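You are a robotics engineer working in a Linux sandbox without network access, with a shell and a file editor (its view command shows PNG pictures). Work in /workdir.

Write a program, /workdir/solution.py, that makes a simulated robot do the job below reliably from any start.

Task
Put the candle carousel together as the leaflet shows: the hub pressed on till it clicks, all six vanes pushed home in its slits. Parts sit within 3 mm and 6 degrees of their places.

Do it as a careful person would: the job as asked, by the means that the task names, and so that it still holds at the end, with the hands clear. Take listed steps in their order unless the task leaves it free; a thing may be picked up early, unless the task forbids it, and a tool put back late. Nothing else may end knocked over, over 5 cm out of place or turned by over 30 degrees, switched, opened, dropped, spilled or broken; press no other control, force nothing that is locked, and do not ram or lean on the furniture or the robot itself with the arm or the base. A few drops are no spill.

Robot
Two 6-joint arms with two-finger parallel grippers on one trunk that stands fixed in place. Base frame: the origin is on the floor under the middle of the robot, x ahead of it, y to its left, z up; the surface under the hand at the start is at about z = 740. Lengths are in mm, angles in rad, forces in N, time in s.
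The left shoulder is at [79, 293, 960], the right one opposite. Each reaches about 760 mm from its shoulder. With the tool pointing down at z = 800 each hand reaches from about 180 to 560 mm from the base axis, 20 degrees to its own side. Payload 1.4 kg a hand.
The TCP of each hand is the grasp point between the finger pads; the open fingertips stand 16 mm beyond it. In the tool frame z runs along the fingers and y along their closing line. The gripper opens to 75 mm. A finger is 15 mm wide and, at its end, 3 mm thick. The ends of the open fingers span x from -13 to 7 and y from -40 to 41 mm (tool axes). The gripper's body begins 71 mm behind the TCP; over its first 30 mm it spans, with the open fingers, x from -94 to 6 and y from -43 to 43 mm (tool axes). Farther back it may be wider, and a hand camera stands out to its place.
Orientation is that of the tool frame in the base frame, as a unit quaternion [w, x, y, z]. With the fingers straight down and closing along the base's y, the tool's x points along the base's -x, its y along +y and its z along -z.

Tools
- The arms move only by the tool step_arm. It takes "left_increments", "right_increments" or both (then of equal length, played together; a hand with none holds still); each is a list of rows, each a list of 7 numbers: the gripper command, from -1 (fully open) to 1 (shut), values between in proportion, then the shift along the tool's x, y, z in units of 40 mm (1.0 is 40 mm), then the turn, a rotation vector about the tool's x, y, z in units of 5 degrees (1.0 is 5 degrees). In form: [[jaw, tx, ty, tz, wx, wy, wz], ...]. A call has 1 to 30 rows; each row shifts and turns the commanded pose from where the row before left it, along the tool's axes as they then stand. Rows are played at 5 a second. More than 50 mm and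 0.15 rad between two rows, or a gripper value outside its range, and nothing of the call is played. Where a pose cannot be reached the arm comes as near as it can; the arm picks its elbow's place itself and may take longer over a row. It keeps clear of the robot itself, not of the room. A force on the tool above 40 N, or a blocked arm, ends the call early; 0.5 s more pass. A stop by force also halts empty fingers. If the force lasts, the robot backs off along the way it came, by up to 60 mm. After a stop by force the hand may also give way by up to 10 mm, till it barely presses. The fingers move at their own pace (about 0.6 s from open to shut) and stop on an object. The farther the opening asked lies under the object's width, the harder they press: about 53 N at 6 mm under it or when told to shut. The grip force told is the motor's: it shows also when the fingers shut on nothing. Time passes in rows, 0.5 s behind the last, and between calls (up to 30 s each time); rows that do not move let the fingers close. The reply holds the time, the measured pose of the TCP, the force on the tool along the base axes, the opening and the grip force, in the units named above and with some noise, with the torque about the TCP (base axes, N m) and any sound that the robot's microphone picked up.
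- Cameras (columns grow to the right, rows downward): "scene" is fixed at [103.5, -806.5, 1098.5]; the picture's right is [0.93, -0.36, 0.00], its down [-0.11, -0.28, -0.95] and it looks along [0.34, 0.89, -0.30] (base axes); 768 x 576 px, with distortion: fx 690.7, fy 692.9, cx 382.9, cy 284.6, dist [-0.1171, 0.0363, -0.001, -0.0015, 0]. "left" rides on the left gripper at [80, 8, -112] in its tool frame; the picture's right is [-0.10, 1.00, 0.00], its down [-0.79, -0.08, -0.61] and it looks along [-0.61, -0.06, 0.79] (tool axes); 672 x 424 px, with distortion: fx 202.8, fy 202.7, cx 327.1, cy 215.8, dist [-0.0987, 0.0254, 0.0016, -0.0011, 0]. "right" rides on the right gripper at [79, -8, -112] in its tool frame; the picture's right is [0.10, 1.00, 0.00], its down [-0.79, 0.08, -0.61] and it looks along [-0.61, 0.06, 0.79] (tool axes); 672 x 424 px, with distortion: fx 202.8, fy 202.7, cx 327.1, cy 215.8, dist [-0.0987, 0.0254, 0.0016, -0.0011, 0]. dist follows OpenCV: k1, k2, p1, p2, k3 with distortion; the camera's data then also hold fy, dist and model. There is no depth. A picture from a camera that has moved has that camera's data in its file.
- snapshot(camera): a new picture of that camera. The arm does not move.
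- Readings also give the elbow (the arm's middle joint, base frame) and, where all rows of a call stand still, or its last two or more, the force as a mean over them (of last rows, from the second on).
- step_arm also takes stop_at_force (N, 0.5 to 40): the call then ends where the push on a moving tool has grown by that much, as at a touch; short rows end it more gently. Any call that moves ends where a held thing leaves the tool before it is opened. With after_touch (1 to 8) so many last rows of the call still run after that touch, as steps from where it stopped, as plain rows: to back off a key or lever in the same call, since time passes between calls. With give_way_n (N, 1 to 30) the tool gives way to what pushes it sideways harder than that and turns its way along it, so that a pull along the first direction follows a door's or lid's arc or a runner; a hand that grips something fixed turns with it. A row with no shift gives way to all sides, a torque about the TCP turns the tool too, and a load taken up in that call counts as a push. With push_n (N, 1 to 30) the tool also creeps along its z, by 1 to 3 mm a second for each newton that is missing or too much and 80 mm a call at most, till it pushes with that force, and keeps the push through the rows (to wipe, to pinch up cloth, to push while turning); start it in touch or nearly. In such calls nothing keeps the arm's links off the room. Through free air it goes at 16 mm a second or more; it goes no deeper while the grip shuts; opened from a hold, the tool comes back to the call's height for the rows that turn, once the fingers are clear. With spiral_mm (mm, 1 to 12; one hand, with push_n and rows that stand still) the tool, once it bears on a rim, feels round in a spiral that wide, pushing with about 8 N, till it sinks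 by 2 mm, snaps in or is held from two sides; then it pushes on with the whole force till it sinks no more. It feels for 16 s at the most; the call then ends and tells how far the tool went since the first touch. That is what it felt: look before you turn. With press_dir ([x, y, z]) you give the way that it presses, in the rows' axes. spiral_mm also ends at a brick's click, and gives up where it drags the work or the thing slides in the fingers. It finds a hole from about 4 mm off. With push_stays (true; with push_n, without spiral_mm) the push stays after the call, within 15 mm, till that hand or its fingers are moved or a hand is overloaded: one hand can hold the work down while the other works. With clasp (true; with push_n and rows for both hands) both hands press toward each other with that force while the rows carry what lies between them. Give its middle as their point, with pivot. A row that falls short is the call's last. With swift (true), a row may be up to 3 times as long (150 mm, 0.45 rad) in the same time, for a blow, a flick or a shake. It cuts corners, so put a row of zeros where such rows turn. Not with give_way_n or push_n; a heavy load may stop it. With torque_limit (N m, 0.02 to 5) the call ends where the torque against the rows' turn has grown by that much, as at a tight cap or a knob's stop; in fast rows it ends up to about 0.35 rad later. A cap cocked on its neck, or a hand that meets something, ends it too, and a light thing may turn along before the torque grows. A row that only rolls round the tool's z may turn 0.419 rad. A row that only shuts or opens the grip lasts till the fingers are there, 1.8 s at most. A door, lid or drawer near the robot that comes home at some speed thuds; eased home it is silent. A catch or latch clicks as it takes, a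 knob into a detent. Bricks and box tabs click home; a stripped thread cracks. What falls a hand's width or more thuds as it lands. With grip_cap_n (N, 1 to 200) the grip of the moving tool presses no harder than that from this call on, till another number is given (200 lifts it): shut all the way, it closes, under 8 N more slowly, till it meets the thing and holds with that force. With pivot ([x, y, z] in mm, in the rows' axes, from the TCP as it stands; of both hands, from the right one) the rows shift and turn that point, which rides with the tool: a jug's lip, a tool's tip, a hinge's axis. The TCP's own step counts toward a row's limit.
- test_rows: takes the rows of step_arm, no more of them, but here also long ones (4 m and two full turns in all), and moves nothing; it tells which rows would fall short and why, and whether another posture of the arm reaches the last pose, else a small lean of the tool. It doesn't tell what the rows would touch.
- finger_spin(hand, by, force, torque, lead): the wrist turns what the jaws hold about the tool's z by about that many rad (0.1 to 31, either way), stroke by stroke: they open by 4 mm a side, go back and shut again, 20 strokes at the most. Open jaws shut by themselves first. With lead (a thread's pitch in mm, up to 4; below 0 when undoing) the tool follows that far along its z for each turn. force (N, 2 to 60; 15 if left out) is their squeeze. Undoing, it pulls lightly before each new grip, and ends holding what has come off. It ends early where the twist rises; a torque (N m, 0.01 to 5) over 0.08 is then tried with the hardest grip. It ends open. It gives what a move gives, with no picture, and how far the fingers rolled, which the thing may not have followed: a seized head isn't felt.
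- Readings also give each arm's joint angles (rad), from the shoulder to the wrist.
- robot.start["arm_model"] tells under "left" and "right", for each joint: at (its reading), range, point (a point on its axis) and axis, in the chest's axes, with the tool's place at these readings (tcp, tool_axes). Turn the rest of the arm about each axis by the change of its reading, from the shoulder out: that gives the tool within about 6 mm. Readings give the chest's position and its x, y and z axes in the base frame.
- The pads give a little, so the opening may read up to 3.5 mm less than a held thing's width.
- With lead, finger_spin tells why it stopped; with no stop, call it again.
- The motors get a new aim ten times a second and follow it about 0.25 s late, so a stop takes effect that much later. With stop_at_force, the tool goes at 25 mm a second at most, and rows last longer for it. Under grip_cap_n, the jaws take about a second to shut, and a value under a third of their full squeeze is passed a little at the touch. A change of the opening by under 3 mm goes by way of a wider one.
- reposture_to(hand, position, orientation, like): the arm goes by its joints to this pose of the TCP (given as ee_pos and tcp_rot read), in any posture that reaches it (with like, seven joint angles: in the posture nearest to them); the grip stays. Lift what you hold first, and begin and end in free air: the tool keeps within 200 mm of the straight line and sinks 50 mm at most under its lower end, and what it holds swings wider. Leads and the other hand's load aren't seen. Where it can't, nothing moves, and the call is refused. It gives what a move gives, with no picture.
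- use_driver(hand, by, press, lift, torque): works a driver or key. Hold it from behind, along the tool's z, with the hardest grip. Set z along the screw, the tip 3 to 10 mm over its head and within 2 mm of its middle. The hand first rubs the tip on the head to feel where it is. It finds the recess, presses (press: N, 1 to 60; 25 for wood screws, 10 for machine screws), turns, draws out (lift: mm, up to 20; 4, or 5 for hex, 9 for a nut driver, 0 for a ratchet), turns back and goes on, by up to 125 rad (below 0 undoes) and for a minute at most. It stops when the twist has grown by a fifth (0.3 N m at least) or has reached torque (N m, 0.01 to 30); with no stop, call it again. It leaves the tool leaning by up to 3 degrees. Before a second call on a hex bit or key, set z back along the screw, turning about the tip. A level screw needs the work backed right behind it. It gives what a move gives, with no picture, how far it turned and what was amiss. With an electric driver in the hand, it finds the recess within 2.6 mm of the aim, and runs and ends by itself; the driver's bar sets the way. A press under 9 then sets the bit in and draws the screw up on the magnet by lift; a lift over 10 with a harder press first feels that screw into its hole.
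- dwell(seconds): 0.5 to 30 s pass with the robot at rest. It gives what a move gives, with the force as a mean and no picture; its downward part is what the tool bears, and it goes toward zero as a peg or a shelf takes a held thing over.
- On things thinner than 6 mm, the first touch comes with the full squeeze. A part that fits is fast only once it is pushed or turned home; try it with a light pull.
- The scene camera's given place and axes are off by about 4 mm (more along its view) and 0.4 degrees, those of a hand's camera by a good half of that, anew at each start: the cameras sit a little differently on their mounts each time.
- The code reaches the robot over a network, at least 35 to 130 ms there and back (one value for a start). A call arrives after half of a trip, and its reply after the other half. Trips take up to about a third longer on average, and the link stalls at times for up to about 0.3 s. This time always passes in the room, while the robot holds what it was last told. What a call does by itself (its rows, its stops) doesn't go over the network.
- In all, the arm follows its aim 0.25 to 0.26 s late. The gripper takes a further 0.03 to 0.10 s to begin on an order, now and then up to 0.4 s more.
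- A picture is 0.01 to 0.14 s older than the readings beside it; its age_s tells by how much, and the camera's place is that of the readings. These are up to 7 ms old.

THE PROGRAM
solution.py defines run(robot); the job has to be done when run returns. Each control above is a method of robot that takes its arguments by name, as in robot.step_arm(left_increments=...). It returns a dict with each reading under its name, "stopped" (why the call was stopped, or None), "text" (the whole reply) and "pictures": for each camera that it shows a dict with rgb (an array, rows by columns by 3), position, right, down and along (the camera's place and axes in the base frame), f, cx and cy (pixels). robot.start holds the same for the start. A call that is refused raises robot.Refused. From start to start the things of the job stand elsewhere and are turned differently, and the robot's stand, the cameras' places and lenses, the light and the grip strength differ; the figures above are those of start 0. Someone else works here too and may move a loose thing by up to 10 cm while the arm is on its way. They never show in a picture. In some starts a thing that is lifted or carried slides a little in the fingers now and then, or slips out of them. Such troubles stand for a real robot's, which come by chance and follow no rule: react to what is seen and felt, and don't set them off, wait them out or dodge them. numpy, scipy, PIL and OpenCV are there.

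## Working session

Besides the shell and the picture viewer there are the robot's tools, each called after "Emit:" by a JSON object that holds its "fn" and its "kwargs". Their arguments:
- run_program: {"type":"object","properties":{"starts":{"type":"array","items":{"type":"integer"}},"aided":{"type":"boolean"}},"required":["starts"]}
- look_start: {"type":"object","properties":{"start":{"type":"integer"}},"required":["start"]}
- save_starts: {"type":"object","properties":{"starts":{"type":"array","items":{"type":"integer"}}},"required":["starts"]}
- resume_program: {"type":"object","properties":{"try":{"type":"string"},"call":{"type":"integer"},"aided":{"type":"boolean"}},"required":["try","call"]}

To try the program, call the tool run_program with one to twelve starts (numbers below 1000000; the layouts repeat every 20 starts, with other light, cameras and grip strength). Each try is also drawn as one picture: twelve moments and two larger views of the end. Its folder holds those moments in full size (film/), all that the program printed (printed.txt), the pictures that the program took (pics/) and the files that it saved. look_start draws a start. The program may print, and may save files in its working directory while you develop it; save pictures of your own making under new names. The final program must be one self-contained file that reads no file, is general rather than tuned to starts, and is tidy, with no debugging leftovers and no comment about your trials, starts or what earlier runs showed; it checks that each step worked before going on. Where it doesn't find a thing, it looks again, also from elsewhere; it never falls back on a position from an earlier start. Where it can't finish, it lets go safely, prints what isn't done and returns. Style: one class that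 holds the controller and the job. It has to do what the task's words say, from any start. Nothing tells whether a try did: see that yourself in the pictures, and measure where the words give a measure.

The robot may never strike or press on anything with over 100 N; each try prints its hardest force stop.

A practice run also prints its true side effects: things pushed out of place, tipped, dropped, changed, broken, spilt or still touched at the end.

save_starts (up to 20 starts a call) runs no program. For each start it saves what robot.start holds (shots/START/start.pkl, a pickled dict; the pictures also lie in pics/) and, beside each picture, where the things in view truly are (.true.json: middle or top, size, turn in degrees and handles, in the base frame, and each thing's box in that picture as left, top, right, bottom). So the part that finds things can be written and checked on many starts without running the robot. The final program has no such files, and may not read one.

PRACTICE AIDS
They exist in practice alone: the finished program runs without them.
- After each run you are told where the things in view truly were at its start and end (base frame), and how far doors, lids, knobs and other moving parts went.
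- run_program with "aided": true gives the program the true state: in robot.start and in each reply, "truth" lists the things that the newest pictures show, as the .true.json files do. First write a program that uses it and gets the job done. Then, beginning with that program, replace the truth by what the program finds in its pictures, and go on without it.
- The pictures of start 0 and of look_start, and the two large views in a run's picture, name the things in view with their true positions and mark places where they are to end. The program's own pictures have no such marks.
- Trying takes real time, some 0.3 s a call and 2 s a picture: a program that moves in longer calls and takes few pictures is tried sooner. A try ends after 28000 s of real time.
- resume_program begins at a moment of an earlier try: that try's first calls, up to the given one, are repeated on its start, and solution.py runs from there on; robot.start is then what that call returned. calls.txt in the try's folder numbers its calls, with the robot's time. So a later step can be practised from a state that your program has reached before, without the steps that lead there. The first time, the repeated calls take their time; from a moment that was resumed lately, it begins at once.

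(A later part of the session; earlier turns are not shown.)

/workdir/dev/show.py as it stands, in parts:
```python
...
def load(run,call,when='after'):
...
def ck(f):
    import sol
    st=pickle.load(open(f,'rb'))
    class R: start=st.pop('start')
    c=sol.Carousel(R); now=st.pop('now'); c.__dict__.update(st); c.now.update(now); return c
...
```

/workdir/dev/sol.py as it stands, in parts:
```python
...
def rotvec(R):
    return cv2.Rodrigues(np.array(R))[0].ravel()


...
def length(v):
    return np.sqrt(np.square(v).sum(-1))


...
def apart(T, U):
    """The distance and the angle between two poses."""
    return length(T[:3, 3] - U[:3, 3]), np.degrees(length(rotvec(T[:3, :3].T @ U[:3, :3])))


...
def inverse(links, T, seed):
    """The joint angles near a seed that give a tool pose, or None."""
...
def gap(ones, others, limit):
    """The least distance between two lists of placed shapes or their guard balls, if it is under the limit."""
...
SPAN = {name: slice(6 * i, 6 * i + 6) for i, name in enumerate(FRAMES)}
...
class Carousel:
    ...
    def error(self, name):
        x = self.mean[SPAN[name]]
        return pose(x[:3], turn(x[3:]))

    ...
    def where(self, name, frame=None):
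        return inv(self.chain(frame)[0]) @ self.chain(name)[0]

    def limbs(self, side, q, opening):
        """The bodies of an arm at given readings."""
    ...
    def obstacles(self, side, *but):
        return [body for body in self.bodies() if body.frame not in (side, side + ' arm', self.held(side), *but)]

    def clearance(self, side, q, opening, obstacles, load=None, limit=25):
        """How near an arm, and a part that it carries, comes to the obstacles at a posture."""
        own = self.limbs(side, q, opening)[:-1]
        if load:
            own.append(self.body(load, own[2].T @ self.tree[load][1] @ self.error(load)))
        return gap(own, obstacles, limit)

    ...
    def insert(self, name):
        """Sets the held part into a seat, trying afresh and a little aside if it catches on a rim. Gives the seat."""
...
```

View /workdir/v/m.png

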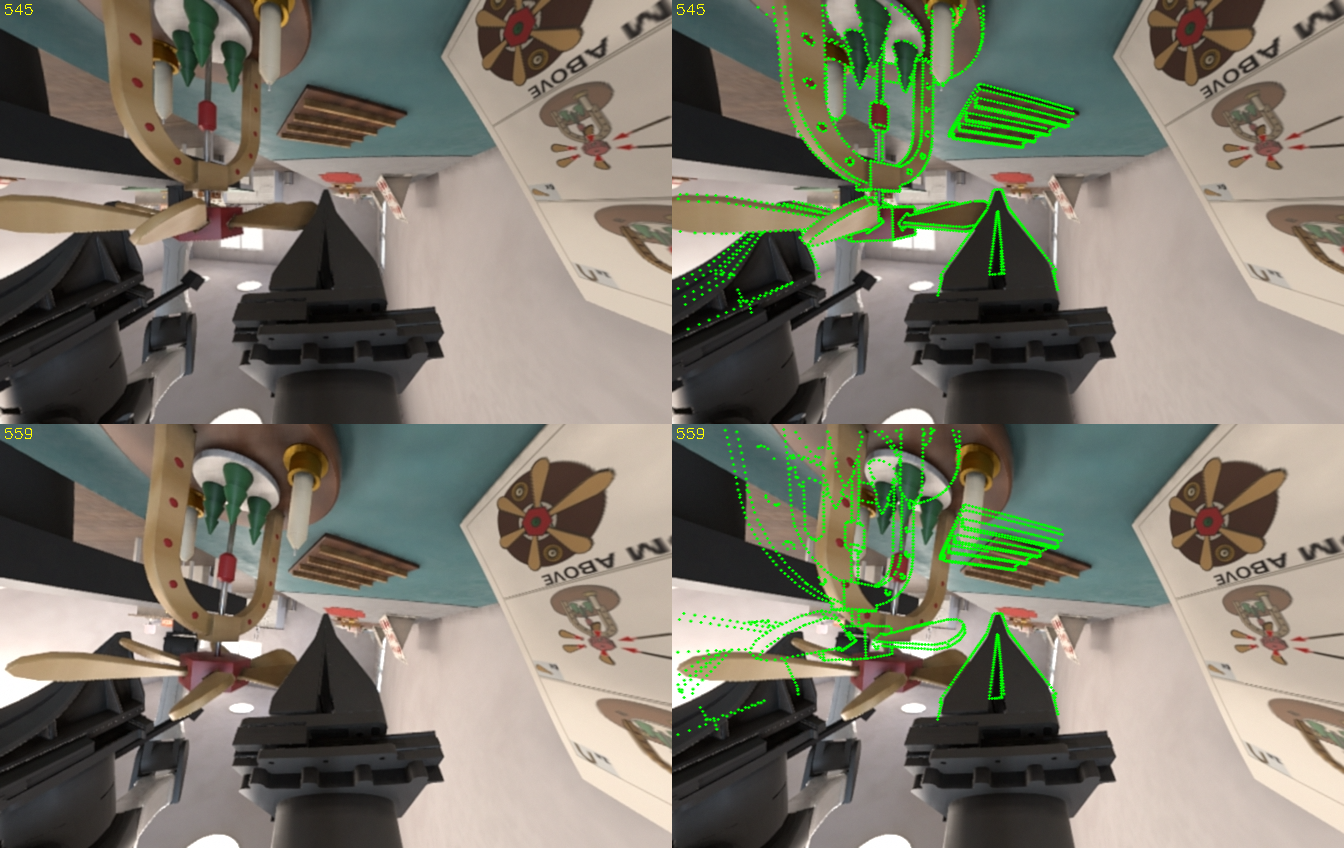

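```bash
cd /workdir; export OMP_NUM_THREADS=1; python3 - <<'E'
import sys; sys.path.insert(0,'dev')
from show import *
from sol import *
np.set_printoptions(precision=2,suppress=True,linewidth=200)
six=lambda T: np.r_[T[:3,3],np.degrees(rotvec(T[:3,:3]))]
for call in (536,545,554,559,562):
    for when in ('before','after'):
        c,pic=load('runs/021_start153',call,when)
        print(call,when,'tool',c.where('left')[:3,3],c.where('left')[:3,2],'q',c.arms['left'].q,'off',np.degrees(c.mean[SPAN['left joints']]),'err',six(c.error('left')),'shift',c.mean[SPAN['left shift']][:3])
    print('   cam',np.array(pic['position']),np.array(pic['along']),pic.get('age_s'),c.now['left_ee_pos'],c.now['left_joint angles'],c.now['left_contact_force'],c.now['left_wrist_torque'],c.now['left_elbow'])
print(c.arms['left'].links.limits)
E
grep -n "travel left" runs/021_start153/log.txt | sed -n '18,50p' | cut -c1-120; sed -n 378,400p runs/021_start153/log.txt | cut -c1-170
```

```text
536 before tool [ 471.78  103.55 1015.1 ] [ 0.33 -0.09 -0.94] q [0.44 0.46 1.08 1.13 1.59 0.2 ] off [ 0.11  0.06  0.29  7.33  2.08 -1.73] err [ 1.93 -0.74 -0.34 -0.12 -0.07 -0.05] shift [ 33.7  -17.2   -6.35]
536 after tool [ 471.75  103.51 1015.13] [ 0.33 -0.09 -0.94] q [0.44 0.46 1.08 1.13 1.59 0.2 ] off [ 0.11  0.06  0.29  7.33  2.08 -1.73] err [ 1.94 -0.78 -0.38 -0.12 -0.08 -0.05] shift [ 33.7  -17.2   -6.35]
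   cam [ 350.5  144.2 1093.2] [ 0.85 -0.31 -0.42] 0.104 [466.5, 101.7, 1030.6] [0.443, 0.463, 0.0, 1.077, 1.129, 1.593, 0.201] [1.4, -0.2, -0.3] [0.02, 0.03, 0.0] [183.5, 242.2, 1198.5]
545 before tool [555.64  15.19 917.84] [-0.15 -0.81 -0.56] q [ 0.31  1.05  0.61  1.16  0.58 -1.21] off [ 0.11  0.06  0.29  7.33  2.08 -1.73] err [ 0.76 -0.31 -0.15 -0.05 -0.03 -0.02] shift [ 33.73 -17.12  -6.35]
545 after tool [537.37  20.15 912.31] [-0.15 -0.81 -0.57] q [ 0.31  1.05  0.61  1.16  0.58 -1.21] off [ 0.12  0.07  0.28  7.34  2.09 -1.72] err [  8.1  -18.47   1.69   0.07   0.34  -0.01] shift [ 33.71 -17.08  -6.37]
   cam [568.  155.8 924.2] [-0.18 -0.98  0.11] 0.111 [545.4, 20.9, 934.9] [0.311, 1.052, 0.0, 0.607, 1.155, 0.576, -1.206] [-7.4, 0.1, -1.2] [0.04, -0.02, 0.01] [295.5, 222.8, 1092.2]
554 before tool [ 349.57  211.07 1021.61] [ 0.3  -0.08 -0.95] q [ 0.27 -0.13  1.74  1.08  1.54  0.04] off [ 0.12  0.07  0.28  7.34  2.09 -1.72] err [ 0.72 -1.64  0.15  0.01  0.03 -0.  ] shift [ 33.72 -17.06  -6.37]
554 after tool [ 350.49  211.99 1023.41] [ 0.3  -0.08 -0.95] q [ 0.27 -0.13  1.74  1.08  1.54  0.04] off [ 0.12  0.13  0.25  7.3   2.1  -1.7 ] err [-0.34 -0.6  -1.09 -0.04 -0.25 -0.13] shift [ 33.47 -16.91  -5.98]
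   cam [ 230.8  254.7 1101.6] [ 0.85 -0.3  -0.44] 0.124 [346.0, 215.1, 1036.2] [0.265, -0.129, 0.0, 1.742, 1.079, 1.539, 0.037] [2.0, 1.0, 1.7] [0.01, 0.05, -0.03] [48.3, 306.2, 1221.3]
559 before tool [556.94  15.02 916.16] [-0.15 -0.81 -0.57] q [ 0.31  1.06  0.59  1.17  0.58 -1.21] off [ 0.12  0.13  0.25  7.3   2.1  -1.7 ] err [-0.08 -0.18 -0.3  -0.01 -0.07 -0.03] shift [ 33.5  -16.89  -5.99]
559 after tool [557.13  14.89 916.63] [-0.15 -0.81 -0.57] q [ 0.31  1.06  0.59  1.17  0.58 -1.21] off [ 0.12  0.11  0.26  7.31  2.09 -1.7 ] err [-0.45 -0.04 -0.44 -0.02 -0.08 -0.05] shift [ 33.57 -16.91  -6.  ]
   cam [569.7 155.8 923. ] [-0.18 -0.98  0.1 ] 0.111 [546.5, 20.8, 932.4] [0.312, 1.066, 0.0, 0.586, 1.166, 0.585, -1.213] [-10.2, 2.0, -1.3] [-0.04, -0.17, 0.03] [297.5, 226.0, 1087.0]
562 before tool [ 346.35  209.19 1018.93] [ 0.29 -0.08 -0.95] q [ 0.28 -0.13  1.76  1.08  1.53  0.05] off [ 0.12  0.11  0.26  7.31  2.09 -1.7 ] err [-0.12 -0.01 -0.12 -0.   -0.02 -0.02] shift [ 33.57 -16.91  -6.  ]
562 after tool [ 346.17  207.81 1020.45] [ 0.29 -0.08 -0.95] q [ 0.28 -0.13  1.76  1.08  1.53  0.05] off [ 0.11  0.15  0.23  7.3   2.09 -1.71] err [-0.65 -1.36 -1.33  0.01 -0.19  0.02] shift [ 33.42 -16.96  -5.79]
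   cam [ 227.5  252.  1099.2] [ 0.84 -0.3  -0.46] 0.118 [341.5, 211.2, 1032.4] [0.279, -0.133, 0.0, 1.756, 1.079, 1.536, 0.045] [-2.4, 0.4, -1.9] [-0.06, 0.0, -0.02] [45.1, 303.9, 1224.7]
[[-2.58  3.02]
 [-1.54  2.06]
 [ 0.03  3.05]
 [-1.54  1.54]
 [ 0.03  3.11]
 [-2.06  2.06]]
330:[497 t652]   travel left [ 472.4  103.8 1014.3] head -15 lean 20 leeway 0.28
356:[544 t702]   travel left [557.1  15.4 917.2] head -100 lean 56 leeway 0.16
368:[551 t718]   travel left [ 274.7  354.3 1035. ] head -2 lean 16 leeway 0.15
369:[553 t722]   travel left [ 350.1  211.4 1021.3] head -15 lean 18 leeway 0.33
375:[558 t737]   travel left [558.1  15.2 915.5] head -100 lean 55 leeway 0.14
380:[561 t745]   travel left [ 346.9  209.4 1018.6] head -16 lean 17 leeway 0.33
385:[566 t757]   travel left [415.1  18.5 990. ] head -29 lean 16 leeway 0.30
397:[586 t782]   travel left [380.2 117.6 921.2] head -22 lean 14 leeway 0.67
414:[604 t806]   travel left [380.9 118.3 918.2] head -18 lean 14 leeway 0.68
431:[621 t829]   travel left [500.4 109.5 922.3] head -79 lean 14 leeway 0.25
450:[643 t869]   travel left [316.4  26.7 919.4] head -51 lean 14 leeway 0.65
467:[664 t903]   travel left [385.5 120.1 920.5] head -20 lean 14 leeway 0.67
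484:[680 t921]   travel left [384.5 120.  918.2] head -20 lean 14 leeway 0.67
497:[697 t944]   travel left [ 275.9  343.1 1031. ] head -2 lean 15 leeway 0.16
584:[790 t1121]   travel left [374.8 179.3 828.7] head -17 lean 26 leeway 0.64
592:[805 t1148]   travel left [442.3  10.9 986. ] head -42 lean 24 leeway 0.49
615:[832 t1183]   travel left [ 406.2   47.4 1015.3] head -35 lean 25 leeway 0.49
617:[834 t1188]   travel left [ 272.1  342.9 1031.5] head -1 lean 15 leeway 0.16
680:[879 t1279]   travel left [335.7  60.5 944.6] head -49 lean 66 leeway 0.29
722:[923 t1357]   travel left [ 408.9   44.8 1012.6] head -34 lean 26 leeway 0.51
724:[928 t1365]   travel left [ 275.6  346.3 1029.9] head -1 lean 15 leeway 0.17
[559 t737] ===== recover real 931
[559 t737]   RECOVER ba[432 20 758]-77/0 sp[430 20 835]176/2 ar[430 20 824]-77/2 fi[399 182 773]-92/0 ca[369  6 794]-102/0 ca[494 34 794]178/0 va[374 23 918]174/35r53.2 v
[561 t745]   travel left [ 346.9  209.4 1018.6] head -16 lean 17 leeway 0.33
[562 t745]   look l ar:98/72 ba:115/87 bl:141/92 ca1:17/93 ca2:14/88 fi:14/89 hu:54/82 re:29/50 sp:86/83 va1:36/76 va2:22/90 va3:20/78 va5:13/93  | va1 [-15.9 -55.3 178.3
[562 t745] ===== pick hub real 939
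[562 t745]   grasp hub [ 3.4 -1.9 30.5] 48 lean 16 0s
[563 t752]   travel right [ 270.9 -341.3 1029.2] head -1 lean 16 leeway 0.24
[566 t757]   travel left [415.1  18.5 990. ] head -29 lean 16 leeway 0.30
[567 t757]   look l ar:84/78 ba:91/86 bl:82/78 ca2:12/93 hu:91/90 re:208/67 sp:113/88 va1:83/90 va2:51/92 va3:54/92 va4:31/88 va5:36/92 va6:74/91  | hu [  0.4  -4.5 183.3
[569 t760]   steer 2 [0.8 0.1 0.2] 0.4deg
[570 t760]   look l ar:91/85 ba:79/90 bl:83/88 ca2:13/93 hu:106/90 re:190/68 sp:127/89 va1:114/91 va2:61/92 va3:61/89 va4:26/91 va5:40/93 va6:48/91  | hu [  0.5  -4.7 183
[575 t765]   steer 5 [-0.3 -0.2  0.6] 0.2deg
[577 t768] ===== finish hub real 964
[577 t768]   push  
[580 t771]   look l ar:92/82 ba:82/90 bl:85/82 hu:101/89 re:199/67 sp:124/89 va1:107/92 va2:54/93 va3:57/92 va4:19/88 va5:40/93 va6:71/91  | hu [ -0.2  -0.9 183. ] true[ 
[581 t771]   look r ar:72/78 ba:95/89 bl:44/88 ca1:16/87 hu:34/74 re:323/73 sp:80/83 va1:15/90 va2:20/91 va4:16/89 va5:29/87  | hu [ -0.2  -0.8 183.3] true[-0.1 -0.2 -0.3
[581 t771]   DONE hub [-0.  -0.1  0.3  0.6  0.3 -0.3] ar[432 20 824]-78/0 hu[431 20 923]176/0
[581 t771] ===== squeeze vane 2 real 971
[581 t771]   before hub[431  20 923]176/0 -2/30/54 -2/29/52 -2/29/53 -2/29/53 -2/29/54 -3/32/56
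[586 t782]   travel left [380.2 117.6 921.2] head -22 lean 14 leeway 0.67
[587 t782]   look l ar:144/88 ba:164/88 bl:125/79 ca1:20/94 fi:18/93 hu:91/85 re:99/82 sp:153/87 va1:59/92 va2:70/90 va3:50/81 va4:16/90 va5:27/86 va6:54/69  | va2 [-54.8
[588 t786]   travel right [ 479.1 -103.7  918. ] head 48 lean 26 leeway 0.74
[589 t786]   look r ar:143/84 ba:164/84 bl:55/87 ca1:26/91 ca2:26/87 hu:85/75 re:254/90 sp:142/86 va1:57/85 va2:21/72 va3:14/56 va4:30/91 va5:33/81 va6:39/83  | va2 [-54.
```

```bash
cd /workdir; export OMP_NUM_THREADS=1; cat > /tmp/sur.py <<'E'
import sys; sys.path.insert(0,'/workdir/dev')
from show import *
from sol import *
import sol
np.set_printoptions(precision=2,suppress=True,linewidth=200)
out=[]
for run in sorted(glob.glob('runs/02[01]_*')+glob.glob('runs/018_*')):
    c=ck(sorted(glob.glob(run+'/ck_*.pkl'))[0])
    for f in sorted(glob.glob(run+'/lk_*.pkl'))[25:]:
        d=pickle.load(open(f,'rb')); side=d['pic']['camera'].split()[0]; c.arms=d['arms']
        c.tree,c.mean=d['before'][:2]; A=c.where(side); c.tree,c.mean=d['after'][:2]; B=c.where(side)
        a=c.arms[side]; qt=inverse(a.links,A,a.q)
        out.append((run[5:],int(f[-8:-4]),side,apart(A,B),a.q,qt,length(c.mean[SPAN[side+' shift']][:3])))
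pickle.dump(out,open('/tmp/sur.pkl','wb'))
print(len(out))
for o in sorted(out,key=lambda o:-o[3][0])[:14]: print(o[0],o[1],o[2][0],'%.1f %.1f'%o[3],o[4],o[5],'%.0f'%o[6])
print()
for o in sorted(out,key=lambda o:-1 if o[5] is None else o[5][2])[:24]: print(o[0],o[1],o[2][0],'%.1f %.1f'%o[3],o[4],o[5],'%.0f'%o[6])
E
time python3 /tmp/sur.py
```

```text
6758
021_start153 545 l 19.7 0.4 [ 0.31  1.05  0.61  1.16  0.58 -1.21] None 38
020_start137 140 r 7.6 0.5 [ 0.87 -0.31  2.61 -0.01  1.22 -0.27] [ 0.85 -0.29  2.6   0.01  1.23 -0.3 ] 8
018_start129 120 r 7.1 0.6 [ 0.92 -0.35  2.61  0.06  1.05 -0.37] [ 0.84 -0.29  2.57  0.13  1.03 -0.52] 23
018_start125 243 r 6.0 0.9 [1.39 0.34 1.94 0.07 2.02 0.47] [1.37 0.34 1.95 0.08 2.02 0.4 ] 6
018_start127 139 r 5.8 0.3 [ 0.88  0.15  2.69 -0.79  2.13  0.37] [ 0.86  0.22  2.62 -0.75  2.1   0.28] 15
018_start124 293 r 5.7 0.2 [0.99 0.66 1.28 1.01 2.22 0.09] [1.02 0.66 1.28 1.   2.22 0.06] 20
021_start149 143 r 5.6 0.5 [ 0.9  -0.36  2.61  0.07  1.04 -0.39] [ 0.88 -0.26  2.55  0.11  1.06 -0.49] 22
021_start148 244 r 5.6 0.8 [ 1.18 -0.11  2.23 -0.12  1.91  0.21] [ 1.16 -0.06  2.18 -0.09  1.92  0.16] 12
018_start134 220 r 5.5 0.5 [ 0.85 -0.13  2.24 -0.11  1.18 -0.12] [ 0.81 -0.09  2.22 -0.05  1.12 -0.23] 13
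021_start154 164 r 5.5 0.4 [ 0.68  0.17  2.7  -0.91  1.74  0.15] [ 0.62  0.21  2.68 -0.87  1.65  0.04] 14
018_start131 211 r 5.3 0.5 [ 0.94 -0.3   2.39 -0.08  1.26 -0.21] [ 0.93 -0.29  2.38 -0.05  1.23 -0.17] 6
018_start128 232 r 5.3 0.9 [ 1.17 -0.11  2.23 -0.12  1.9   0.22] [ 1.15 -0.08  2.21 -0.09  1.9   0.17] 9
018_start132 207 l 5.2 0.4 [ 0.28  1.04  0.97  1.18  0.65 -1.59] [ 0.27  1.06  0.91  1.22  0.62 -1.66] 5
021_start159 659 r 5.2 0.5 [1.19 0.79 1.16 1.31 2.7  0.56] [1.2  0.83 1.08 1.38 2.71 0.63] 8

018_start133 223 l 3.8 0.4 [ 0.33  1.09  0.82  1.26  0.72 -1.79] None 38
018_start134 571 r 2.4 0.2 [ 0.16  1.16  0.64  1.28  1.46 -1.53] None 14
018_start134 590 r 1.0 0.1 [ 0.19  1.21  0.63  1.23  1.47 -1.51] None 14
021_start153 246 l 2.5 0.4 [ 0.45  0.59  0.88  1.19  1.5  -0.04] None 38
021_start153 545 l 19.7 0.4 [ 0.31  1.05  0.61  1.16  0.58 -1.21] None 38
021_start153 559 l 0.5 0.0 [ 0.31  1.06  0.59  1.17  0.58 -1.21] None 38
018_start134 576 r 1.6 0.1 [ 0.17  1.21  0.66  1.2   1.47 -1.52] [ 0.16  1.4   0.29  1.45  1.43 -1.62] 14
020_start145 380 r 0.5 0.0 [ 0.22  1.24  0.59  1.13  1.22 -1.08] [ 0.21  1.37  0.32  1.29  1.23 -1.14] 8
021_start153 249 l 1.3 0.1 [ 0.45  0.6   0.86  1.19  1.5  -0.04] [ 0.45  0.89  0.37  1.52  1.55 -0.07] 38
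020_start142 953 l 2.3 0.1 [ 0.27  0.83  0.89  1.07  0.89 -1.06] [ 0.26  1.12  0.37  1.42  0.88 -1.04] 32
020_start142 934 l 4.3 0.2 [ 0.26  0.85  0.92  1.04  0.89 -1.06] [ 0.26  1.13  0.4   1.39  0.88 -1.04] 32
018_start129 207 l 3.6 0.4 [0.71 1.25 0.67 0.83 2.38 1.1 ] [0.71 1.38 0.4  0.99 2.38 1.08] 11
021_start154 621 r 2.1 0.2 [ 0.16  1.15  0.66  1.26  1.46 -1.53] [ 0.14  1.29  0.4   1.45  1.42 -1.64] 18
021_start153 257 l 0.2 0.0 [ 0.45  0.6   0.86  1.19  1.5  -0.04] [ 0.45  0.88  0.4   1.5   1.55 -0.07] 38
021_start154 461 r 1.4 0.1 [ 0.36  1.21  0.63  1.18  1.35 -1.28] [ 0.32  1.33  0.41  1.36  1.32 -1.4 ] 17
018_start134 398 r 1.7 0.1 [ 0.32  1.13  0.7   1.19  1.34 -1.32] [ 0.3   1.28  0.41  1.4   1.31 -1.42] 15
021_start153 264 l 0.1 0.0 [ 0.45  0.6   0.86  1.19  1.5  -0.04] [ 0.45  0.87  0.41  1.5   1.55 -0.07] 38
021_start153 274 l 0.1 0.0 [ 0.45  0.6   0.86  1.19  1.5  -0.04] [ 0.45  0.87  0.41  1.5   1.55 -0.07] 38
020_start142 817 l 2.1 0.1 [ 0.28  0.83  0.89  1.06  0.9  -1.03] [ 0.28  1.1   0.41  1.39  0.89 -1.01] 32
021_start153 281 l 0.1 0.0 [ 0.45  0.6   0.86  1.19  1.5  -0.04] [ 0.45  0.87  0.41  1.5   1.55 -0.07] 38
021_start153 295 l 0.0 0.0 [ 0.45  0.6   0.86  1.19  1.5  -0.04] [ 0.45  0.87  0.42  1.5   1.55 -0.07] 38
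021_start153 287 l 0.1 0.0 [ 0.45  0.6   0.86  1.19  1.5  -0.04] [ 0.45  0.87  0.42  1.5   1.55 -0.07] 38
020_start142 802 l 3.3 0.1 [ 0.27  0.84  0.93  1.04  0.89 -1.05] [ 0.27  1.11  0.45  1.37  0.88 -1.03] 32
018_start132 530 r 0.3 0.1 [ 0.94  1.04  0.57  1.4   2.09 -0.26] [ 0.93  1.1   0.46  1.47  2.11 -0.31] 9
real	0m21.502s
user	0m9.682s
sys	0m1.698s
```

```bash
cd /workdir
grep -E "   sq|===== squeeze" runs/021_start148/log.txt | cut -c1-160 | sed -n '1,30p'; python3 - <<'E'
import glob,re,numpy as np
# mean H, range, r after third squeeze and after the finial in plain flows
for pat in ('runs/021_*','runs/020_*'):
  A=[];B=[]
  for d in sorted(glob.glob(pat)):
    L=open(d+'/log.txt').read().split('\n'); n=0;cur=None
    for l in L:
        if '=====' in l: cur=l.split('=====')[1].split()[0]
        v=re.findall(r'([+-]\d+)/(\d+)/(\d+)',l.split('|')[0])
        if len(v)>=6 and cur=='squeeze':
            v=np.array(v[-6:],float)
            if '  before' in l and n==0: B.append(v)
            if '  after' in l:
                n+=1
                if n==3: A.append(v); print(d[5:],v.mean(0).round(1),(v[:3,2]+v[3:,2])/2,(v[:3,1]+v[3:,1])/2)
  print(pat,np.mean(B,(0,1)),np.mean(A,(0,1)))
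E
```

```text
[550 t693] ===== squeeze vane 1 real 909
[562 t713]    sq hub[401  20 923]-172/0 -2/30/53 +2/26/53 -1/28/53 -2/29/53 -2/30/55 -2/30/54  r[+2.8 -0.3 -0.4] z9.0 l[+1.1 -0.1 -1.6] z5.2
[563 t716]    sq hub[400  20 923]-172/1 -2/32/53 +1/27/53 -2/29/53 -2/27/52 -2/30/54 -2/31/54  r[+3.0 -0.6 -1.4] z9.0 l[-0.5 -0.3 +0.4] z5.2
[564 t718]    sq hub[400  20 923]-172/1 -2/30/53 +0/28/53 -2/30/53 -2/27/53 -3/30/55 -2/31/54  r[+1.9 -1.3 -0.7] z9.0 l[-0.8 -0.4 +0.8] z5.2
[565 t720]    sq hub[401  20 923]-172/0 -2/30/52 +0/28/53 -2/29/53 -2/29/53 -3/30/55 -2/30/54  r[+0.4 -1.1 -0.8] z9.0 l[-1.6 -0.4 +0.3] z5.2
[572 t726] ===== squeeze vane 2 real 946
[587 t757]    sq hub[401  20 923]-172/0 -2/30/52 +0/28/53 -2/30/53 -2/29/53 -2/30/55 -2/31/54  l[+2.3 -0.0 -0.5] z7.8 r[+2.0 +0.7 -1.1] z7.6
[588 t760]    sq hub[402  20 923]-172/0 -2/30/53 +0/29/54 -2/30/53 -2/29/52 -2/30/54 -2/31/53  l[+1.5 -0.1 -0.8] z7.8 r[+1.4 +0.7 -1.8] z7.6
[589 t762]    sq hub[401  21 923]-172/0 -2/30/52 -1/29/54 -2/28/54 -2/29/53 -2/30/54 -2/30/53  l[+1.2 -0.9 -2.2] z7.8 r[+1.1 +1.4 -0.9] z7.6
[590 t764]    sq hub[401  21 923]-172/0 -2/30/52 -1/29/53 -2/29/54 -2/29/53 -2/30/54 -2/30/53  l[-0.4 -0.6 -1.6] z7.8 r[-0.3 +0.7 +0.2] z7.6
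[594 t766] ===== squeeze vane 3 real 989
[605 t787]    sq hub[401  20 923]-172/0 -2/30/53 -2/29/53 -2/29/54 -2/29/53 -2/30/54 -2/30/54  l[+2.4 -0.9 -0.1] z7.8 r[+2.8 -0.1 -0.8] z9.1
[606 t789]    sq hub[401  20 923]-172/0 -2/30/52 -2/30/53 -2/29/54 -2/29/53 -2/28/52 -2/30/53  l[+1.0 -1.1 +1.4] z7.8 r[+2.0 -0.5 -1.1] z9.1
[607 t791]    sq hub[401  20 923]-172/0 -2/30/53 -2/29/53 -2/29/54 -2/29/53 -2/29/53 -2/30/54  l[+0.5 -0.8 +1.4] z7.8 r[+1.7 +1.4 -0.9] z9.1
[608 t793]    sq hub[401  20 923]-172/0 -2/30/52 -2/30/53 -2/29/53 -2/29/53 -2/29/53 -2/30/54  l[-1.2 +0.7 +0.4] z7.8 r[+0.4 +1.2 -2.0] z9.1
[737 t1026] ===== squeeze vane 1 real 1272
[748 t1043]    sq hub[403  19 923]90/1 -3/31/55 -3/30/54 +0/28/53 -3/31/53 -3/31/54 -3/31/54  l[+2.1 -2.0 +0.4] z6.2 r[+2.7 -1.4 -0.9] z8.0
[749 t1045]    sq hub[404  19 923]89/1 -2/32/55 -3/30/55 +0/28/54 -2/32/53 -3/32/53 -3/32/54  l[+1.0 -2.0 -0.4] z6.2 r[+1.7 -1.2 -1.5] z8.0
[750 t1047]    sq hub[403  19 923]89/1 -2/32/54 -3/30/54 +0/28/53 -2/31/53 -3/32/54 -3/31/54  l[-0.1 -2.4 +0.1] z6.2 r[+1.5 -0.9 -0.9] z8.0
[751 t1049]    sq hub[402  19 923]90/0 -3/30/55 -4/30/54 -1/29/53 -3/30/53 -4/31/54 -4/31/54  l[-1.3 -1.0 +0.1] z6.2 r[+0.4 -1.0 -1.8] z8.0
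[758 t1055] ===== squeeze vane 3 real 1301
[772 t1080]    sq hub[403  21 923]89/0 -3/31/54 -3/31/54 -1/29/54 -3/30/54 -3/30/53 -4/31/54  r[+2.0 +0.5 -0.4] z5.5 l[+2.1 -0.8 -0.3] z7.6
[773 t1082]    sq hub[402  21 923]89/0 -4/32/54 -3/32/54 -1/29/53 -3/30/53 -3/28/54 -4/31/54  r[+1.0 +0.6 +1.4] z5.5 l[+1.5 +0.1 -0.7] z7.6
[774 t1084]    sq hub[402  21 923]89/0 -4/32/54 -3/31/54 -1/29/53 -3/30/53 -2/29/54 -4/31/54  r[+0.6 +0.3 +2.0] z5.5 l[+0.6 +0.6 -1.3] z7.6
[775 t1087]    sq hub[402  21 923]89/0 -4/32/54 -3/30/54 -1/29/52 -3/30/53 -3/29/54 -4/31/55  r[+0.1 +0.1 +1.6] z5.5 l[-0.8 +0.8 -1.8] z7.6
[796 t1122] ===== squeeze vane 4 real 1349
[808 t1140]    sq hub[403  20 923]88/0 -3/30/55 -3/30/54 -1/29/53 -2/30/53 -3/30/53 -3/31/55  r[+2.3 -0.9 -1.3] z8.2 l[+2.2 -0.8 +0.7] z3.4
[809 t1143]    sq hub[403  20 923]88/0 -3/31/54 -3/30/53 -1/29/53 -2/30/53 -3/31/53 -3/32/54  r[+1.7 -0.6 -0.9] z8.2 l[+1.3 -0.9 -0.0] z3.4
[810 t1145]    sq hub[403  20 923]88/0 -3/30/54 -4/31/54 -1/29/54 -3/30/53 -3/30/52 -4/31/53  r[+1.1 -1.1 -1.7] z8.2 l[+0.3 -1.0 +0.9] z3.4
[811 t1147]    sq hub[402  20 923]88/0 -3/30/54 -4/31/53 -1/30/53 -3/30/53 -3/30/53 -4/31/54  r[+0.1 -1.0 -2.0] z8.2 l[-1.1 -0.3 -0.7] z3.4
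021_start148 [-2.  29.5 53. ] [52.5 53.  53.5] [29.5 29.5 29.5]
021_start149 [-3.  29.5 53.2] [53.5 53.  53. ] [29.5 29.5 29.5]
021_start150 [-2.  29.3 53.3] [53.5 53.5 53. ] [29.  29.5 29.5]
021_start151 [-2.  29.3 53.2] [53.  53.  53.5] [29.  29.5 29.5]
021_start152 [-3.  29.3 53.2] [53.  53.  53.5] [29.5 29.  29.5]
021_start153 [-2.3 29.8 53.5] [53.5 53.  54. ] [29.5 29.5 30.5]
021_start154 [-3.  29.3 53.3] [53.5 53.  53.5] [29.5 29.5 29. ]
021_start155 [-2.8 29.5 53.2] [53.5 53.  53. ] [29.5 30.  29. ]
021_start156 [-2.  29.5 52.8] [53.  53.  52.5] [29.5 29.5 29.5]
021_start157 [-2.3 29.7 53.5] [53.5 53.5 53.5] [29.5 29.5 30. ]
021_start158 [-3.  29.3 53.2] [53.5 53.  53. ] [29.5 29.  29.5]
021_start159 [-2.8 29.3 53. ] [53. 53. 53.] [29.  29.5 29.5]
runs/021_* [-1.8452381  29.5        53.47619048] [-2.52777778 29.45833333 53.19444444]
020_start136 [-2.  29.3 53. ] [53. 53. 53.] [29.5 29.  29.5]
020_start137 [-1.8 29.5 53. ] [53. 53. 53.] [29.5 29.5 29.5]
020_start138 [-2.2 29.3 53.5] [53.5 53.5 53.5] [29.5 29.  29.5]
020_start139 [-3.  29.5 53.3] [53.  53.5 53.5] [29.5 29.5 29.5]
020_start140 [-2.8 29.2 52.8] [52.5 53.  53. ] [29.5 29.  29. ]
020_start141 [-1.8 29.2 53. ] [53. 53. 53.] [29.  29.5 29. ]
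020_start142 [-2.  29.2 53. ] [53. 53. 53.] [29.5 29.  29. ]
020_start143 [-2.  29.5 53. ] [53.5 52.5 53. ] [29.5 29.5 29.5]
020_start144 [-1.8 29.  53.2] [53.  53.  53.5] [29.  28.5 29.5]
020_start145 [-3.  29.3 53. ] [53. 53. 53.] [29.5 29.  29.5]
020_start146 [-2.3 28.8 52.8] [52.5 52.5 53.5] [29.5 27.5 29.5]
020_start147 [-2.  29.3 52.7] [52.5 52.5 53. ] [29.5 29.  29.5]
runs/020_* [-1.65277778 29.19444444 53.36111111] [-2.23611111 29.26388889 53.02777778]
```

```bash
cd /workdir; cat dev/sub.py; cat dev/mock.py | head -70; cat /tmp/m.py
```

```text
import glob
def sub(old,new,count=1):
    hits=[f for f in sorted(glob.glob('/workdir/src/*.py'))+['/workdir/dev/hooks.py'] if __import__('os').path.exists(f) and old in open(f).read()]
    assert len(hits)==1,(hits,old[:80])
    s=open(hits[0]).read(); assert count==0 or s.count(old)==count,(s.count(old),old[:80])
    open(hits[0],'w').write(s.replace(old,new))
def method(name,text):
    """replace a whole method (or top-level def) by new text"""
    import re
    for f in sorted(glob.glob('/workdir/src/*.py')):
        s=open(f).read(); m=re.search(r'^( *)def '+name+r'\(',s,re.M)
        if m:
            ind=len(m.group(1)); e=re.compile(r'^ {0,%d}[^ \n)]'%ind,re.M).search(s,s.index('\n',m.start()))
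            end=e.start() if e else len(s)
            open(f,'w').write(s[:m.start()]+(text.strip('\n')+('\n\n' if ind else '\n\n\n') if text.strip() else '')+s[end:]); return
    raise KeyError(name)
# kinematic mock: plans and motions only
import sys,pickle,time,traceback; sys.path.insert(0,'/workdir/dev')
from sol import *; from truthlib import truth,start
np.set_printoptions(precision=0,suppress=True,linewidth=190)
HALF=dict(base=18,block=11,rest=10)
class M(Carousel):
    def __init__(s,i):
        class R: Refused=KeyError
        R.start=start(i); super().__init__(R); s.D=truth(i); s.t=0; s.out=[]; s.low=99; s.parks=0
    def send(s,cmds,rest):
      for side,commands in cmds.items():
        a=s.arms[side]; s.t+=.2*(len(commands)+rest)+.6
        if len(commands): a.command=commands[-1]; s.read_joints(side,a.command)
        h=s.held(side); w=getattr(s,'w',0)
        s.now[side+'_opening']=max(37.5*(1-a.jaw),w-1 if a.jaw==1 else 0)
        if h=='hub' and s.where('hub')[2,3]<911.5 and s.where('hub')[2,3]>900 and length(s.where('hub','base')[:2,3])<2: s.clicked=True
    def bend(s,*a): return 0
    def choose_grasp(s,name):
        r=super().choose_grasp(name); s.w=r[1]; s.out.append(str(r[0][:3,3].round()).replace(' ',',').replace(',,',',').replace('.','') if name in VANES else ''); return r
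    def best_pose(s,*a,**k):
        r=super().best_pose(*a,**k); s.merit=r[0]; return r
    def snap(s,side): return None
    def study(s,pic): return {n:1 for n in s.known()}
    def fit(s,*a): return {}
    def prepare(s,*a): return None
    def find(s,pic,n,*a):
        t=s.D[n][0]; s.hang(n,None,at(*t['centre'])@rz(t['yaw'])@at(0,0,-HALF[n]),np.zeros(6)); return True
    def finish(s,name,*a): s.note(kind_of(name).side,f'm{s.merit:.1f}'); return super().finish(name,*a)
    def note(s,side,x=''):
        z=s.where(side)[:3,2]; s.out.append(f'{side[0]}{bearing(z):.0f}/{np.degrees(np.arccos(-z[2])):.0f}{x}')
    def grip(s,n,*a): s.out.append('|'+n[:2]); super().grip(n,*a)
    def choose_stances(s,pair):
        r=super().choose_stances(pair); s.out.append('|sq'+str([(a[0],c) for a,b,c in r]).replace(' ','')); return r
    def travel(s,side,T,*a):
        if T is PARKING[side]: s.out.append('P')
        return super().travel(side,T,*a)
    def post_watcher(s,side,point,*a):
        super().post_watcher(side,point,*a); e=s.where(side+" camera")[:3,3]-point; s.out.append(f'w{length(e):.0f}@{bearing(e):.0f}^{np.degrees(np.arcsin(e[2]/length(e))):.0f}')
if __name__=='__main__':
  for i in eval(sys.argv[1]):
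    t=time.time(); m=M(i)
    try:
        m.work()
        for s in SIDES: m.park(s)
    except Trouble as e: m.out.append('TROUBLE '+str(e))
    print(i,f'{time.time()-t:.0f}s sim{m.t:.0f}',' '.join(m.out),flush=True)
import sys,time; sys.path.insert(0,'/workdir/dev')
from mock import *; import pickle,glob
exec(open('/tmp/x3.py').read())
def loadm(s,pat):
    m=M(s%20); st=pickle.load(open(sorted(glob.glob(f'/workdir/runs/020_start{s}/ck_*{pat}.pkl'))[0],'rb')); st.pop('start'); now=st.pop('now'); m.__dict__.update(st); m.now.update(now)
    for a in m.arms.values(): a.sag=0*a.sag
    return m
for s in eval(sys.argv[1]):
    m=loadm(s,'pickfinial'); cs=m.choose_scoop
    def choose(n,a):
        t=time.time(); r=cs(n,a); m.out.append(f'|{bearing(m.outward(n)):.0f}+{a} {r[0]:.1f}{r[1]} {time.time()-t:.0f}s'); return r
    m.choose_scoop=choose; m.recover=lambda: m.out.append('RECOVER')
    experiment(m); m.assemble('finial'); second(m); print(s,f'sim{m.t:.0f}',' '.join(m.out))
```

```bash
cd /workdir; export OMP_NUM_THREADS=1; python3 - <<'E'
import sys; sys.path.insert(0,'dev')
from show import *
from sol import *
np.set_printoptions(precision=1,suppress=True,linewidth=200)
c,pic=load('runs/021_start154',827)
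R=pickle.load(open('runs/021_start154/rec.pkl','rb'))
r=[r for r in R if r['call']==833][0]
c.arms['left'].q=r['q']
print(c.where('left')[:3,3], c.where('finial')[:3,3], c.where('block')[:3,3])
for op in (36,20):
  for b in c.obstacles('left'):
    g=c.clearance('left',r['q'],op,[b],limit=40)
    if g<40: print(op,b.frame,round(g,1),[round(gap([l],[b],40),1) for l in c.limbs('left',r['q'],op)])
E
sed -n 523,540p runs/021_start154/log.txt | cut -c1-150; grep -E "^(83[2-6]) " runs/021_start154/calls.txt
```

```text
[335.7 276.9 783.1] [339.8 276.1 754. ] [438.8 298.2 740. ]
36 block 4.1 [np.float64(4.2), np.float64(4.1), 40, 40, 40, 40, 40]
36 finial 9.2 [np.float64(10.1), np.float64(9.2), 40, 40, 40, 40, 40]
36 table 26.1 [np.float64(26.2), np.float64(26.1), 40, 40, 40, 40, 40]
36 stand 13.3 [40, 40, 40, np.float64(13.3), 40, 40, 40]
20 block 4.1 [np.float64(4.2), np.float64(4.1), 40, 40, 40, 40, 40]
20 finial 1.2 [np.float64(2.1), np.float64(1.2), 40, 40, 40, 40, 40]
20 table 26.1 [np.float64(26.2), np.float64(26.1), 40, 40, 40, 40, 40]
20 stand 13.3 [40, 40, 40, np.float64(13.3), 40, 40, 40]
[838 t1159]   travel left [ 273.1  339.8 1027.8] head 2 lean 15 leeway 0.20
[843 t1167]   travel left [ 347.   211.5 1021.9] head -17 lean 17 leeway 0.29
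[844 t1167]   look l ar:112/83 ba:121/90 bl:153/83 ca1:16/94 fi:14/91 hu:32/86 re:141/79 sp:79/86 va1:26/91 va2:28/81 va4:21/91 va5:35/90 va6:22/86  |
[844 t1167] ===== pick finial real 1417
[844 t1167]   grasp finial [ 1.1 -4.1 28.6] 16.5 lean 25 1s
[846 t1174]   travel left [312.5 277.5 827. ] head -5 lean 25 leeway 0.53
[847 t1174]   look l ar:159/90 ba:109/86 bl:161/88 ca1:29/91 fi:31/92 hu:50/87 re:100/71 sp:133/81 va4:14/91 va5:30/88 va6:25/88  | fi [-226.   -85.5 
[849 t1177]   steer 2 [ 0.  -0.3  0.1] 0.2deg
[850 t1177]   look l ar:168/91 ba:110/85 bl:148/88 ca1:30/92 fi:37/92 hu:48/78 re:84/71 sp:129/82 va1:17/87 va4:20/89 va5:26/88 va6:22/92  | fi [-226.
[851 t1178]   steer 1 [-0.3  0.1 -0.1] 0.0deg
[859 t1188]   look l ar:168/89 ba:115/84 bl:176/87 ca1:30/88 fi:20/76 hu:51/84 re:95/66 sp:138/83 va1:12/90 va4:17/89 va5:25/91 va6:25/92  | fi [-226.
[859 t1188] ===== place finial real 1437
[860 t1195]   travel left [440.5  53.9 988. ] head -26 lean 23 leeway 0.37
[861 t1195]   look l ar:81/88 ba:101/90 bl:54/92 fi:20/78 hu:98/89 re:281/83 sp:98/88 va1:66/92 va2:37/88 va3:16/81 va4:35/90 va5:66/91 va6:41/89  | f
[865 t1206]   travel right [ 333.2  -31.8 1013.7] head 105 lean 65 leeway 0.45
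[866 t1206]   look r ar:17/57 bl:57/91 fi:12/88 hu:82/79 va2:15/86 va3:22/91 va4:23/91 va5:54/85 va6:36/78  | fi [  1.8  10.3 236.9] true[ 0.6  0.6 -1
[868 t1208]   steer 2 [ 0.4 -0.9 -1.2] 0.2deg
[869 t1208]   look l ar:92/91 ba:106/90 bl:58/92 ca1:14/94 fi:17/82 hu:95/87 re:239/82 sp:113/85 va1:68/94 va2:37/91 va4:37/90 va5:70/92 va6:50/90  | 
832 1144.7 s step_arm
833 1145.7 s step_arm
834 1146.7 s step_arm
835 1147.8 s step_arm
836 1149.2 s step_arm
```

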